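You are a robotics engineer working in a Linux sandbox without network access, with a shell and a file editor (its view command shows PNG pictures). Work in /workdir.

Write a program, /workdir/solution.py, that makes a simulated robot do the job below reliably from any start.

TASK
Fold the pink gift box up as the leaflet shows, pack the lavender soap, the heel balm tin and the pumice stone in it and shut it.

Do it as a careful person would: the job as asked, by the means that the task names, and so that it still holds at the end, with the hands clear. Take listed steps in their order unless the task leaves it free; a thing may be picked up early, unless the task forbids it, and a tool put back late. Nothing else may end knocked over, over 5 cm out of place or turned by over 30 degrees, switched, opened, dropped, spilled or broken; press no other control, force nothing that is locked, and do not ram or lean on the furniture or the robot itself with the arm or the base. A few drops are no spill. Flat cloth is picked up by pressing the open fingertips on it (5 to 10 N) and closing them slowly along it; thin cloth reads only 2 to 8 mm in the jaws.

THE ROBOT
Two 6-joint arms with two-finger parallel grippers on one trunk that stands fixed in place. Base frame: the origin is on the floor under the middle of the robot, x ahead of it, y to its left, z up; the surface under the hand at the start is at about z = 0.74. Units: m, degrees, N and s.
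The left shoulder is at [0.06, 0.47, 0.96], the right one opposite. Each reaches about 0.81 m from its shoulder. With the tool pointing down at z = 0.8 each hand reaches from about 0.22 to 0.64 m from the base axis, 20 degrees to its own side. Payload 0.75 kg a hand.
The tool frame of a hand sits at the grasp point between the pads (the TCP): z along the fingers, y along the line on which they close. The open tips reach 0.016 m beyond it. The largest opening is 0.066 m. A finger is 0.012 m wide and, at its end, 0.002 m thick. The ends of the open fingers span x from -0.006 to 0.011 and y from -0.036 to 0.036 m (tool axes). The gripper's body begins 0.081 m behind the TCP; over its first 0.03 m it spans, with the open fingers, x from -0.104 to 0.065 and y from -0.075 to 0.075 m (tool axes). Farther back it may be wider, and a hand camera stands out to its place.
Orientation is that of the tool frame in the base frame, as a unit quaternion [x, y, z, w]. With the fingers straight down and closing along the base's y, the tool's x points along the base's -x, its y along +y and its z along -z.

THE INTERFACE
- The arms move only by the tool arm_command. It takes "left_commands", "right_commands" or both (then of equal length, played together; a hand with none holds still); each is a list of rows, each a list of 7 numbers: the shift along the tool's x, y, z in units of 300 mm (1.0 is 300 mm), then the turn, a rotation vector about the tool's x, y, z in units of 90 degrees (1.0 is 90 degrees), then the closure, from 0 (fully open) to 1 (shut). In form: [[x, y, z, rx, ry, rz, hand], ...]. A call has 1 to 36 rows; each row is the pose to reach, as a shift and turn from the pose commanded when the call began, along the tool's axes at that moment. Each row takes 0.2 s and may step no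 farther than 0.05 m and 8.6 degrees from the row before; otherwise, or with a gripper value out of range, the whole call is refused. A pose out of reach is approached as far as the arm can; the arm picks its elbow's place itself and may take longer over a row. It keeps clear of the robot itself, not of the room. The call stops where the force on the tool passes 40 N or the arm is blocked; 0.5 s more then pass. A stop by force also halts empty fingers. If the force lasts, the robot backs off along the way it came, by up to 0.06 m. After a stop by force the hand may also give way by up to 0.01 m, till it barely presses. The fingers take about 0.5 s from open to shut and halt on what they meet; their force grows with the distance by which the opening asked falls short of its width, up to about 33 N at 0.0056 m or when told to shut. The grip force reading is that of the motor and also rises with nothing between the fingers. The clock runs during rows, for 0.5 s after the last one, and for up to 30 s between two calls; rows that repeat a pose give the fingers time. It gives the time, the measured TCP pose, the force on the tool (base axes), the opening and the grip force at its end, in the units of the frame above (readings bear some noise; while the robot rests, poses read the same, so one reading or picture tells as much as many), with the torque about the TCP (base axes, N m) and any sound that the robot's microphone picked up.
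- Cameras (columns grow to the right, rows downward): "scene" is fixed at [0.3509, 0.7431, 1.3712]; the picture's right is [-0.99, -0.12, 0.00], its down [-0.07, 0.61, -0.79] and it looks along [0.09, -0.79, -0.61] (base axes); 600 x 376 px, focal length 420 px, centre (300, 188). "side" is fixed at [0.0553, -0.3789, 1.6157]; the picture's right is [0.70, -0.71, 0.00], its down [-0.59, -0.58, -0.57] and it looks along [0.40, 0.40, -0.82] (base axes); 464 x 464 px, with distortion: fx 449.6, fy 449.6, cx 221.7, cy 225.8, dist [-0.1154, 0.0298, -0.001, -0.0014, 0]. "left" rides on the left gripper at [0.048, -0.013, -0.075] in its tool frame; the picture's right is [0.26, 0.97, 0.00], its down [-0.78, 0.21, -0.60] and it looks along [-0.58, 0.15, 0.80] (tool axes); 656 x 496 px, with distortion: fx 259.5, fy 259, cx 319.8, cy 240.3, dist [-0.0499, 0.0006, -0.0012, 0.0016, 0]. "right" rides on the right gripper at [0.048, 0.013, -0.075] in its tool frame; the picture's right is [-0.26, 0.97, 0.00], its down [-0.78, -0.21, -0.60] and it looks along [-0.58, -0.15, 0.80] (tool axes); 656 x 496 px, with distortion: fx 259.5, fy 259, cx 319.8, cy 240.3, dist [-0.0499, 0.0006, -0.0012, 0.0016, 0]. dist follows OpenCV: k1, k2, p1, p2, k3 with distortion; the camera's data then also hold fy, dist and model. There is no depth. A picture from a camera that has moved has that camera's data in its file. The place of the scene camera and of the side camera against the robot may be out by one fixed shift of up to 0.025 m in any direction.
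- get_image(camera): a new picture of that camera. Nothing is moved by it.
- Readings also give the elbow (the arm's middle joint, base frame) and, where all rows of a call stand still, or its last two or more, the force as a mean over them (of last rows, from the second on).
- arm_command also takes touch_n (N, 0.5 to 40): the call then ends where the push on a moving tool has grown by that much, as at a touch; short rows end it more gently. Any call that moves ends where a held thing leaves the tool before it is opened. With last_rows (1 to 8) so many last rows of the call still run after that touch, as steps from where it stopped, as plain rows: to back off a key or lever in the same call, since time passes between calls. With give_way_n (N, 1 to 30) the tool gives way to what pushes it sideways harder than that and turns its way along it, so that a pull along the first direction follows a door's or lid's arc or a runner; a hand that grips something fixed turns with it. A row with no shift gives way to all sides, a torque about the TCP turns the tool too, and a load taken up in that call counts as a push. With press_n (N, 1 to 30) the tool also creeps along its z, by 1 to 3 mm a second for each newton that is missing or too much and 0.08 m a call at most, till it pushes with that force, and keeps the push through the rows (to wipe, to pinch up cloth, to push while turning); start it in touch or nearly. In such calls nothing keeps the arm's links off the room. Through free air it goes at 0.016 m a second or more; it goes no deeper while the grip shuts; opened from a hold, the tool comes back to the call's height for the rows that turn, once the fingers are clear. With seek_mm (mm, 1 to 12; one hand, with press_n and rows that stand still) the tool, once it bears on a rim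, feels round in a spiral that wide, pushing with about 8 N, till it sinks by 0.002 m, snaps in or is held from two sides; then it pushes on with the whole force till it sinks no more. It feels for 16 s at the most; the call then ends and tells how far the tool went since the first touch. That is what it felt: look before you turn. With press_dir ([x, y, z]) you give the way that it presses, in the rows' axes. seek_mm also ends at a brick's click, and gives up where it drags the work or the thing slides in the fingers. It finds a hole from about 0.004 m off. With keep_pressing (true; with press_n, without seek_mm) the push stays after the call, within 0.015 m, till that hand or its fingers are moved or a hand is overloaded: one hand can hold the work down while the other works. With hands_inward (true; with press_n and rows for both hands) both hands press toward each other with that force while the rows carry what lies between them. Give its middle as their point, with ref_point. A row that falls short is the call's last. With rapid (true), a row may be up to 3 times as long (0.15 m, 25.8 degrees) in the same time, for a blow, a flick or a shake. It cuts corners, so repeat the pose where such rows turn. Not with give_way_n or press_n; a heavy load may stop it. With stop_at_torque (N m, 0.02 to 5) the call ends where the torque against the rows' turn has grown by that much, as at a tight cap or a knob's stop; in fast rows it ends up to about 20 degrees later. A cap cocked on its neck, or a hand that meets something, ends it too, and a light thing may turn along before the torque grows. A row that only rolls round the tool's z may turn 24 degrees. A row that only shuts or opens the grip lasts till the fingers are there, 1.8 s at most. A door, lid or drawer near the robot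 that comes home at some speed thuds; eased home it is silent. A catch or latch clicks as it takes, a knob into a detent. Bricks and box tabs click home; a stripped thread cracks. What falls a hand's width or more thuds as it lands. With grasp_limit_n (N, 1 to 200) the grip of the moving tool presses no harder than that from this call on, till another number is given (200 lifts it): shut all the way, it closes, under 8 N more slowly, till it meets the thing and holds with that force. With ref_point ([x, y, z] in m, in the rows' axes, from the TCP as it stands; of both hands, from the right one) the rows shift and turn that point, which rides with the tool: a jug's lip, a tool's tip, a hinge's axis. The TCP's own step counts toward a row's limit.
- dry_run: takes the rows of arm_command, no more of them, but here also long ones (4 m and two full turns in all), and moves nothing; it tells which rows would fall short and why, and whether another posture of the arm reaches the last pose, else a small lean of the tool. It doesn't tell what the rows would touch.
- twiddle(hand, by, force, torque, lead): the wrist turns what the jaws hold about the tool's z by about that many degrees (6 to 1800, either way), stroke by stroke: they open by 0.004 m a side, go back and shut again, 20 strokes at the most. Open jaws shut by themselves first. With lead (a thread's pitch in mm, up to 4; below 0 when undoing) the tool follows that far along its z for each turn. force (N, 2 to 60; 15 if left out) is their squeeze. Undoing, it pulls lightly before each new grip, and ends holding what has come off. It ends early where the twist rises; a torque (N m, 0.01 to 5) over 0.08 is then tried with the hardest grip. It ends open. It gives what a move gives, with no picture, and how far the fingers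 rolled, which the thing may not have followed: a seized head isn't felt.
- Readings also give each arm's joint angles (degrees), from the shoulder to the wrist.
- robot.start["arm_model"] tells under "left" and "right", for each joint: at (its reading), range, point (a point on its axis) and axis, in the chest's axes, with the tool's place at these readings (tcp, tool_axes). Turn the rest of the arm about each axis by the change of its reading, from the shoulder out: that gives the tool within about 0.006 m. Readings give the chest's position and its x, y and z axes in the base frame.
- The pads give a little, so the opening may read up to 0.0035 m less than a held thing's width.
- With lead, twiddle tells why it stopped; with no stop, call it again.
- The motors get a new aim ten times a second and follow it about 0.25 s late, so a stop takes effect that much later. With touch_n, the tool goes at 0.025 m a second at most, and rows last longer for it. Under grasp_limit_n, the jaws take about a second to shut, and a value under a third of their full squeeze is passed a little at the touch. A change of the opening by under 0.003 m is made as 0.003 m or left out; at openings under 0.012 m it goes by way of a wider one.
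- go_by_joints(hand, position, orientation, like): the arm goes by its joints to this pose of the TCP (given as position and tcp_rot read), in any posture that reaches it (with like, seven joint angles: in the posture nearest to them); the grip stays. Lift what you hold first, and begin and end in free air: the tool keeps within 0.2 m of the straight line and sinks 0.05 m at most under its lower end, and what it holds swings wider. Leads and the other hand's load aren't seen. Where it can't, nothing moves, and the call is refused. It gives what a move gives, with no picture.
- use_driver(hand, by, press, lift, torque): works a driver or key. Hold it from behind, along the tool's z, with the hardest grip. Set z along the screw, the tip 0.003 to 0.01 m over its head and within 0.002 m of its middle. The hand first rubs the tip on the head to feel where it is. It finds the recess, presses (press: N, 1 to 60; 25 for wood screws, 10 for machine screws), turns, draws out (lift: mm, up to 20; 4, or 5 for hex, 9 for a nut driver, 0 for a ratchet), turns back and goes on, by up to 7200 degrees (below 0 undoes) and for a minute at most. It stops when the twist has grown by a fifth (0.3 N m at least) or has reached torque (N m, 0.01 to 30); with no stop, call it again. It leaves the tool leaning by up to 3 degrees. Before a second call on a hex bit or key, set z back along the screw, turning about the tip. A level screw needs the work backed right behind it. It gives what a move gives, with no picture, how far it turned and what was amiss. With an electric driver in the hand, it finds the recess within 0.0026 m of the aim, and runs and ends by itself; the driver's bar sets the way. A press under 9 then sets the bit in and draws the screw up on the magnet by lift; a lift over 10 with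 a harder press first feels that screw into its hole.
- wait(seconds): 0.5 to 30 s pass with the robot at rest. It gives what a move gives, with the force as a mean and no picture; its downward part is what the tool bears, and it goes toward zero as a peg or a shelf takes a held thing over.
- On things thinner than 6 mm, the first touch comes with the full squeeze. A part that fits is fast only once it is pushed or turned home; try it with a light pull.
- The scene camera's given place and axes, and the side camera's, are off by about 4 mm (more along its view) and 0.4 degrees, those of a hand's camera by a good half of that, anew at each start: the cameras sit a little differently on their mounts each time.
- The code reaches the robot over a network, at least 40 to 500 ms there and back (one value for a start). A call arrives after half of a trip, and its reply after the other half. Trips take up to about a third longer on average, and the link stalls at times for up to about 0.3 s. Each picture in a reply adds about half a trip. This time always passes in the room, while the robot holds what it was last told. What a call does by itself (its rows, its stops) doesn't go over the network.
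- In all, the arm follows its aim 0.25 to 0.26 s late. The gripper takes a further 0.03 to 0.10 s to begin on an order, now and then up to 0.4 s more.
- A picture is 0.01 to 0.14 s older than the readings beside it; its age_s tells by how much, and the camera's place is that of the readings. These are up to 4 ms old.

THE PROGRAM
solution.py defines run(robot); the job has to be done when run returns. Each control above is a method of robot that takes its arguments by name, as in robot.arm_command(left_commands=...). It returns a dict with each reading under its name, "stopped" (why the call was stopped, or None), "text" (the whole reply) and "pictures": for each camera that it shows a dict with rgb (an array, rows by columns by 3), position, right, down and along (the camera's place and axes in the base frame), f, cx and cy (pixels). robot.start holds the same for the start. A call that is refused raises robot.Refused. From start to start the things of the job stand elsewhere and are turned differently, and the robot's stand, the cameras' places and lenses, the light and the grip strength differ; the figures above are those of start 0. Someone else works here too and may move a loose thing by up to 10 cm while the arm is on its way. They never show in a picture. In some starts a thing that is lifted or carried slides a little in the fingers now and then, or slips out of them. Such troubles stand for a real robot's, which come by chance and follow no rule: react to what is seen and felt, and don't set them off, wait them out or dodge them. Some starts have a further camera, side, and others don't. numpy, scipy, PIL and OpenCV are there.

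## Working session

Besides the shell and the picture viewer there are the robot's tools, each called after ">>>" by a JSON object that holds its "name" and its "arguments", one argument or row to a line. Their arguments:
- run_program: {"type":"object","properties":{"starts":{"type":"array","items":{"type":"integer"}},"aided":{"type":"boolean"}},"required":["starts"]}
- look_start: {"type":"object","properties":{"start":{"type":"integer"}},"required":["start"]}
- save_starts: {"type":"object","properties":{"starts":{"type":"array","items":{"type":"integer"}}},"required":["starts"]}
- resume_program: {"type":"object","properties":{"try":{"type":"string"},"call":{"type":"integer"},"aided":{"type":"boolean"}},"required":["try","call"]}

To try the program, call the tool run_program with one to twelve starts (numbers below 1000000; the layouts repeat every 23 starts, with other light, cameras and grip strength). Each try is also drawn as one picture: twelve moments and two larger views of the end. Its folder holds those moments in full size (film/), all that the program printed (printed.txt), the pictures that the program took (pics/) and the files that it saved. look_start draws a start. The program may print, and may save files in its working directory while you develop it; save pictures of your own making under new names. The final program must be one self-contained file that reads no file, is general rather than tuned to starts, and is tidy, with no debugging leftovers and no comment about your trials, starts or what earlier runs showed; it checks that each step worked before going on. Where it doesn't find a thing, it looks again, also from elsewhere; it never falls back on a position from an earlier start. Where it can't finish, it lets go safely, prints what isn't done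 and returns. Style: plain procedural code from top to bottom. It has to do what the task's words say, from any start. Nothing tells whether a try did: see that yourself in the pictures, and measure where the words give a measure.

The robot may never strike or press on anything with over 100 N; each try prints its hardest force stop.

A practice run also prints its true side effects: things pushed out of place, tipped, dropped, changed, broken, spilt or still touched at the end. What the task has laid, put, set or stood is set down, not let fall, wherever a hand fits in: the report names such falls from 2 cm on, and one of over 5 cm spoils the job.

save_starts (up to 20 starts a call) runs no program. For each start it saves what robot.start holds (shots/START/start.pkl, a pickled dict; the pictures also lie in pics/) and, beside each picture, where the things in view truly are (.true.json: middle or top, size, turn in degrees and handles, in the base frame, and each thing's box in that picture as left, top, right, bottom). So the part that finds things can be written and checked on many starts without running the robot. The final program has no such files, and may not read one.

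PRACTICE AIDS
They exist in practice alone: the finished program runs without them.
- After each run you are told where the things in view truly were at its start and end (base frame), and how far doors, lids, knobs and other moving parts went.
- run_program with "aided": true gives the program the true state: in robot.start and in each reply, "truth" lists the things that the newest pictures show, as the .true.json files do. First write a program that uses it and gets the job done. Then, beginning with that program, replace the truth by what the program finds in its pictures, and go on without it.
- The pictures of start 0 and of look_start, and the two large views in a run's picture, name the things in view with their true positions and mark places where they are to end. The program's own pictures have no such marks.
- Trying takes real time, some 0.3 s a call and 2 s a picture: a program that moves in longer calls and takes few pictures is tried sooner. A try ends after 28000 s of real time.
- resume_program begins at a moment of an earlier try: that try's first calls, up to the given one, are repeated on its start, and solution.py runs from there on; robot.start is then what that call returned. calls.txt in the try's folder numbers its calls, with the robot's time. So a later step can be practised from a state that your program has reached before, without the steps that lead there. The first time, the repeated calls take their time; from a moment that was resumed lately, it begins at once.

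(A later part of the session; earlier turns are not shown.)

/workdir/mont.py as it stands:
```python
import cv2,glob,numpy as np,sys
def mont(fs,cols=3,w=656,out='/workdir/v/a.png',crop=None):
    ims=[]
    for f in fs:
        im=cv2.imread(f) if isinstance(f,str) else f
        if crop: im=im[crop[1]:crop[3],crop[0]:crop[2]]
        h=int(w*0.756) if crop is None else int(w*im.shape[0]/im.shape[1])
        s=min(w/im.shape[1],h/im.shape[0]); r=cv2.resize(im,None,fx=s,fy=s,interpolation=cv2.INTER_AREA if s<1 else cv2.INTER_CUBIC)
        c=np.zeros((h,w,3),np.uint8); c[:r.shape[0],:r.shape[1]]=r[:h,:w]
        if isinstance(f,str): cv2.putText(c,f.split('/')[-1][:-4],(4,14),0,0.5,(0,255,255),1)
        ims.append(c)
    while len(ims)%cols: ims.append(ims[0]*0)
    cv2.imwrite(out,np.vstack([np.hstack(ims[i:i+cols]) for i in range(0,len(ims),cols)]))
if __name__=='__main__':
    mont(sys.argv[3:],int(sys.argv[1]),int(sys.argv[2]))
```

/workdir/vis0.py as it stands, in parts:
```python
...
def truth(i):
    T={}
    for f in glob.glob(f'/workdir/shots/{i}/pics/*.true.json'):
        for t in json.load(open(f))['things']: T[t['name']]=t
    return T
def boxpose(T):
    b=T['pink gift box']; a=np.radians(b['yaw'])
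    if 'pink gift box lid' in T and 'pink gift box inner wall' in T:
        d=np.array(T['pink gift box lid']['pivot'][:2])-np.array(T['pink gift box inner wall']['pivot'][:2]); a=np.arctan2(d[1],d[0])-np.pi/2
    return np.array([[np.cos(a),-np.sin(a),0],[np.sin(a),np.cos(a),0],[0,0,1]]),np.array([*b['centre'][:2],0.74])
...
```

View /workdir/v/a.png

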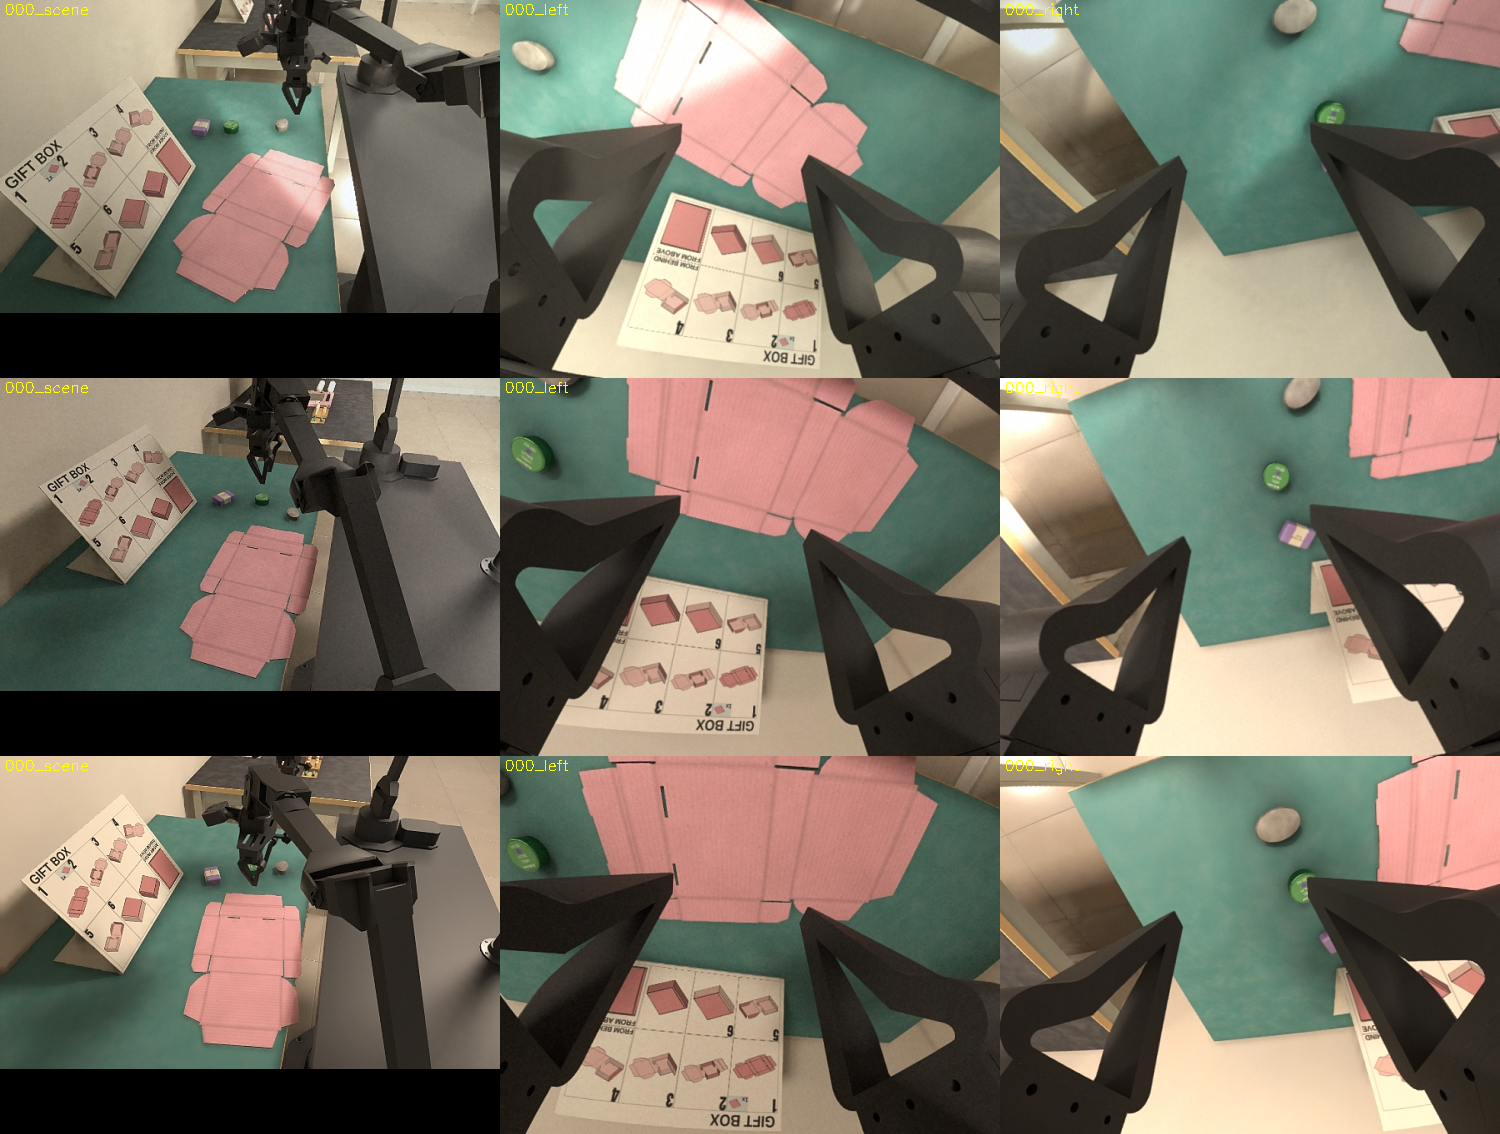

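```bash
cd /workdir && cat > ana6.py <<'E'
from vis0 import *
np.set_printoptions(linewidth=200,suppress=True,precision=2)
for i in range(0,26):
    s=pickle.load(open(f'shots/{i}/start.pkl','rb')); T=truth(i); Rb,tb=boxpose(T)
    c=s['pictures']['scene']; out=[i,np.round(c['position'],2),round(c['f']),c['rgb'].shape[:2],'dist' in c,round(T['pink gift box']['centre'][2],3)]
    for cam in ('scene','left'):
        c=s['pictures'][cam]; im=c['rgb'].astype(float); r,g,b=im.transpose(2,0,1)
        a=np.log((r+8)/(g+8)); d=np.log((g+8)/(b+8))
        teal=a<-0.25; pink=(a>0.22)&(d<0.12); dark=(g<60)&~teal&~pink
        out+=['|',np.array([np.median(a[teal]),np.median(d[teal])]),np.array([np.median(a[pink]),np.median(d[pink])]) if pink.sum() else None,np.array([np.median(a[dark]),np.median(d[dark])])]
    print(*out)
print(s['pictures']['left'].keys())
E
python3 ana6.py; python3 mont.py 3 500 runs/037_start6/pics/{369_right,403_right,410_right,435_scene,443_right,448_right,460_scene}.png runs/030_start6/pics/*right.png
```

```text
0 [0.35 0.74 1.37] 420 (376, 600) False 0.741 | [-0.31  0.12] [0.33 0.05] [0.07 0.15] | [-0.32  0.12] [0.32 0.05] [0.05 0.14]
1 [-0.01 -0.44  1.56] 512 (376, 600) False 0.741 | [-0.29  0.13] [0.39 0.05] [0.12 0.11] | [-0.32  0.08] [0.34 0.01] [0.08 0.09]
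2 [ 0.02 -0.42  1.54] 435 (376, 600) False 0.741 | [-0.34  0.12] [0.33 0.04] [0.06 0.1 ] | [-0.29  0.13] [0.38 0.06] [0.12 0.12]
3 [ 0.67 -0.42  1.49] 479 (376, 600) False 0.741 | [-0.28  0.16] [0.4  0.09] [0.13 0.17] | [-0.3   0.14] [0.39 0.08] [0.13 0.17]
4 [-0.16 -0.47  1.45] 487 (376, 600) False 0.741 | [-0.32  0.14] [0.34 0.06] [0.08 0.13] | [-0.31  0.15] [0.34 0.07] [0.1  0.14]
5 [0.19 0.67 1.36] 384 (376, 600) False 0.741 | [-0.3   0.12] [0.36 0.04] [0.08 0.12] | [-0.29  0.12] [0.38 0.05] [0.11 0.13]
6 [ 0.02 -0.39  1.58] 376 (376, 600) False 0.741 | [-0.4   0.03] [ 0.28 -0.05] [0. 0.] | [-0.39  0.03] [ 0.28 -0.04] [0.02 0.03]
7 [ 0.1  -0.44  1.59] 516 (376, 600) False 0.741 | [-0.38  0.07] [ 0.3  -0.01] [0.   0.03] | [-0.32  0.07] [0.35 0.01] [0.06 0.05]
8 [0.4  0.54 1.49] 398 (376, 600) False 0.741 | [-0.3  0.1] [0.37 0.02] [0.09 0.11] | [-0.27  0.12] [0.42 0.05] [0.17 0.14]
9 [ 0.2  -0.93  1.65] 516 (376, 600) False 0.741 | [-0.31  0.14] [0.35 0.06] [0.09 0.15] | [-0.26  0.19] [0.41 0.11] [0.16 0.19]
10 [-0.34  0.42  1.77] 516 (376, 600) False 0.741 | [-0.3  0.1] [0.36 0.01] [0.09 0.08] | [-0.34  0.07] [ 0.32 -0.01] [0.07 0.08]
11 [0.23 0.63 1.42] 410 (376, 600) False 0.741 | [-0.28  0.14] [0.37 0.06] [0.11 0.14] | [-0.29  0.15] [0.38 0.07] [0.13 0.15]
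12 [-0.02 -0.38  1.52] 444 (376, 600) False 0.741 | [-0.32  0.13] [0.37 0.05] [0.08 0.12] | [-0.36  0.06] [ 0.31 -0.01] [0.04 0.06]
13 [ 0.65 -0.64  1.45] 509 (376, 600) False 0.741 | [-0.31  0.07] [0.34 0.01] [0.06 0.08] | [-0.4   0.02] [ 0.26 -0.04] [-0.02  0.02]
14 [ 0.16 -1.27  1.89] 516 (376, 600) False 0.741 | [-0.45  0.04] [0.26 0.  ] [-0.07  0.05] | [-0.29  0.14] [0.36 0.07] [0.12 0.15]
15 [0.24 0.56 1.46] 434 (376, 600) False 0.741 | [-0.32  0.05] [ 0.34 -0.02] [0.07 0.06] | [-0.34  0.05] [ 0.34 -0.02] [0.08 0.06]
16 [0.26 0.52 1.55] 382 (376, 600) False 0.741 | [-0.35  0.06] [ 0.3  -0.02] [0.03 0.06] | [-0.34  0.07] [0.31 0.  ] [0.05 0.08]
17 [0.15 0.7  1.32] 516 (376, 600) False 0.741 | [-0.32  0.08] [0.33 0.01] [0.08 0.1 ] | [-0.28  0.12] [0.38 0.05] [0.15 0.14]
18 [0.78 0.44 1.55] 354 (376, 600) False 0.741 | [-0.29  0.08] [0.34 0.01] [0.07 0.1 ] | [-0.36  0.05] [ 0.3  -0.02] [0.04 0.05]
19 [0.26 0.66 1.42] 422 (376, 600) False 0.741 | [-0.3   0.09] [0.37 0.02] [0.08 0.08] | [-0.34  0.06] [ 0.32 -0.01] [0.03 0.05]
20 [-0.25 -0.48  1.83] 516 (376, 600) False 0.741 | [-0.34  0.1 ] [0.34 0.02] [0.05 0.06] | [-0.31  0.1 ] [0.35 0.03] [0.08 0.1 ]
21 [ 0.75 -0.62  1.72] 516 (376, 600) False 0.741 | [-0.33  0.14] [0.36 0.05] [0.07 0.14] | [-0.34  0.12] [0.36 0.04] [0.09 0.16]
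22 [0.64 0.54 1.54] 369 (376, 600) False 0.741 | [-0.27  0.13] [0.41 0.06] [0.11 0.15] | [-0.31  0.11] [0.37 0.04] [0.08 0.12]
23 [0.26 0.74 1.35] 432 (376, 600) False 0.741 | [-0.28  0.12] [0.38 0.05] [0.12 0.15] | [-0.32  0.1 ] [0.35 0.03] [0.08 0.09]
24 [-0.16 -0.54  1.87] 516 (376, 600) False 0.741 | [-0.33  0.09] [0.35 0.02] [0.06 0.05] | [-0.29  0.14] [0.37 0.06] [0.12 0.14]
25 [-0.16  0.53  1.77] 516 (376, 600) False 0.741 | [-0.3   0.11] [0.37 0.04] [0.08 0.08] | [-0.28  0.14] [0.4  0.06] [0.13 0.14]
dict_keys(['position', 'right', 'down', 'along', 'f', 'cx', 'cy', 'fy', 'dist', 'model', 'age_s', 'rgb'])
```

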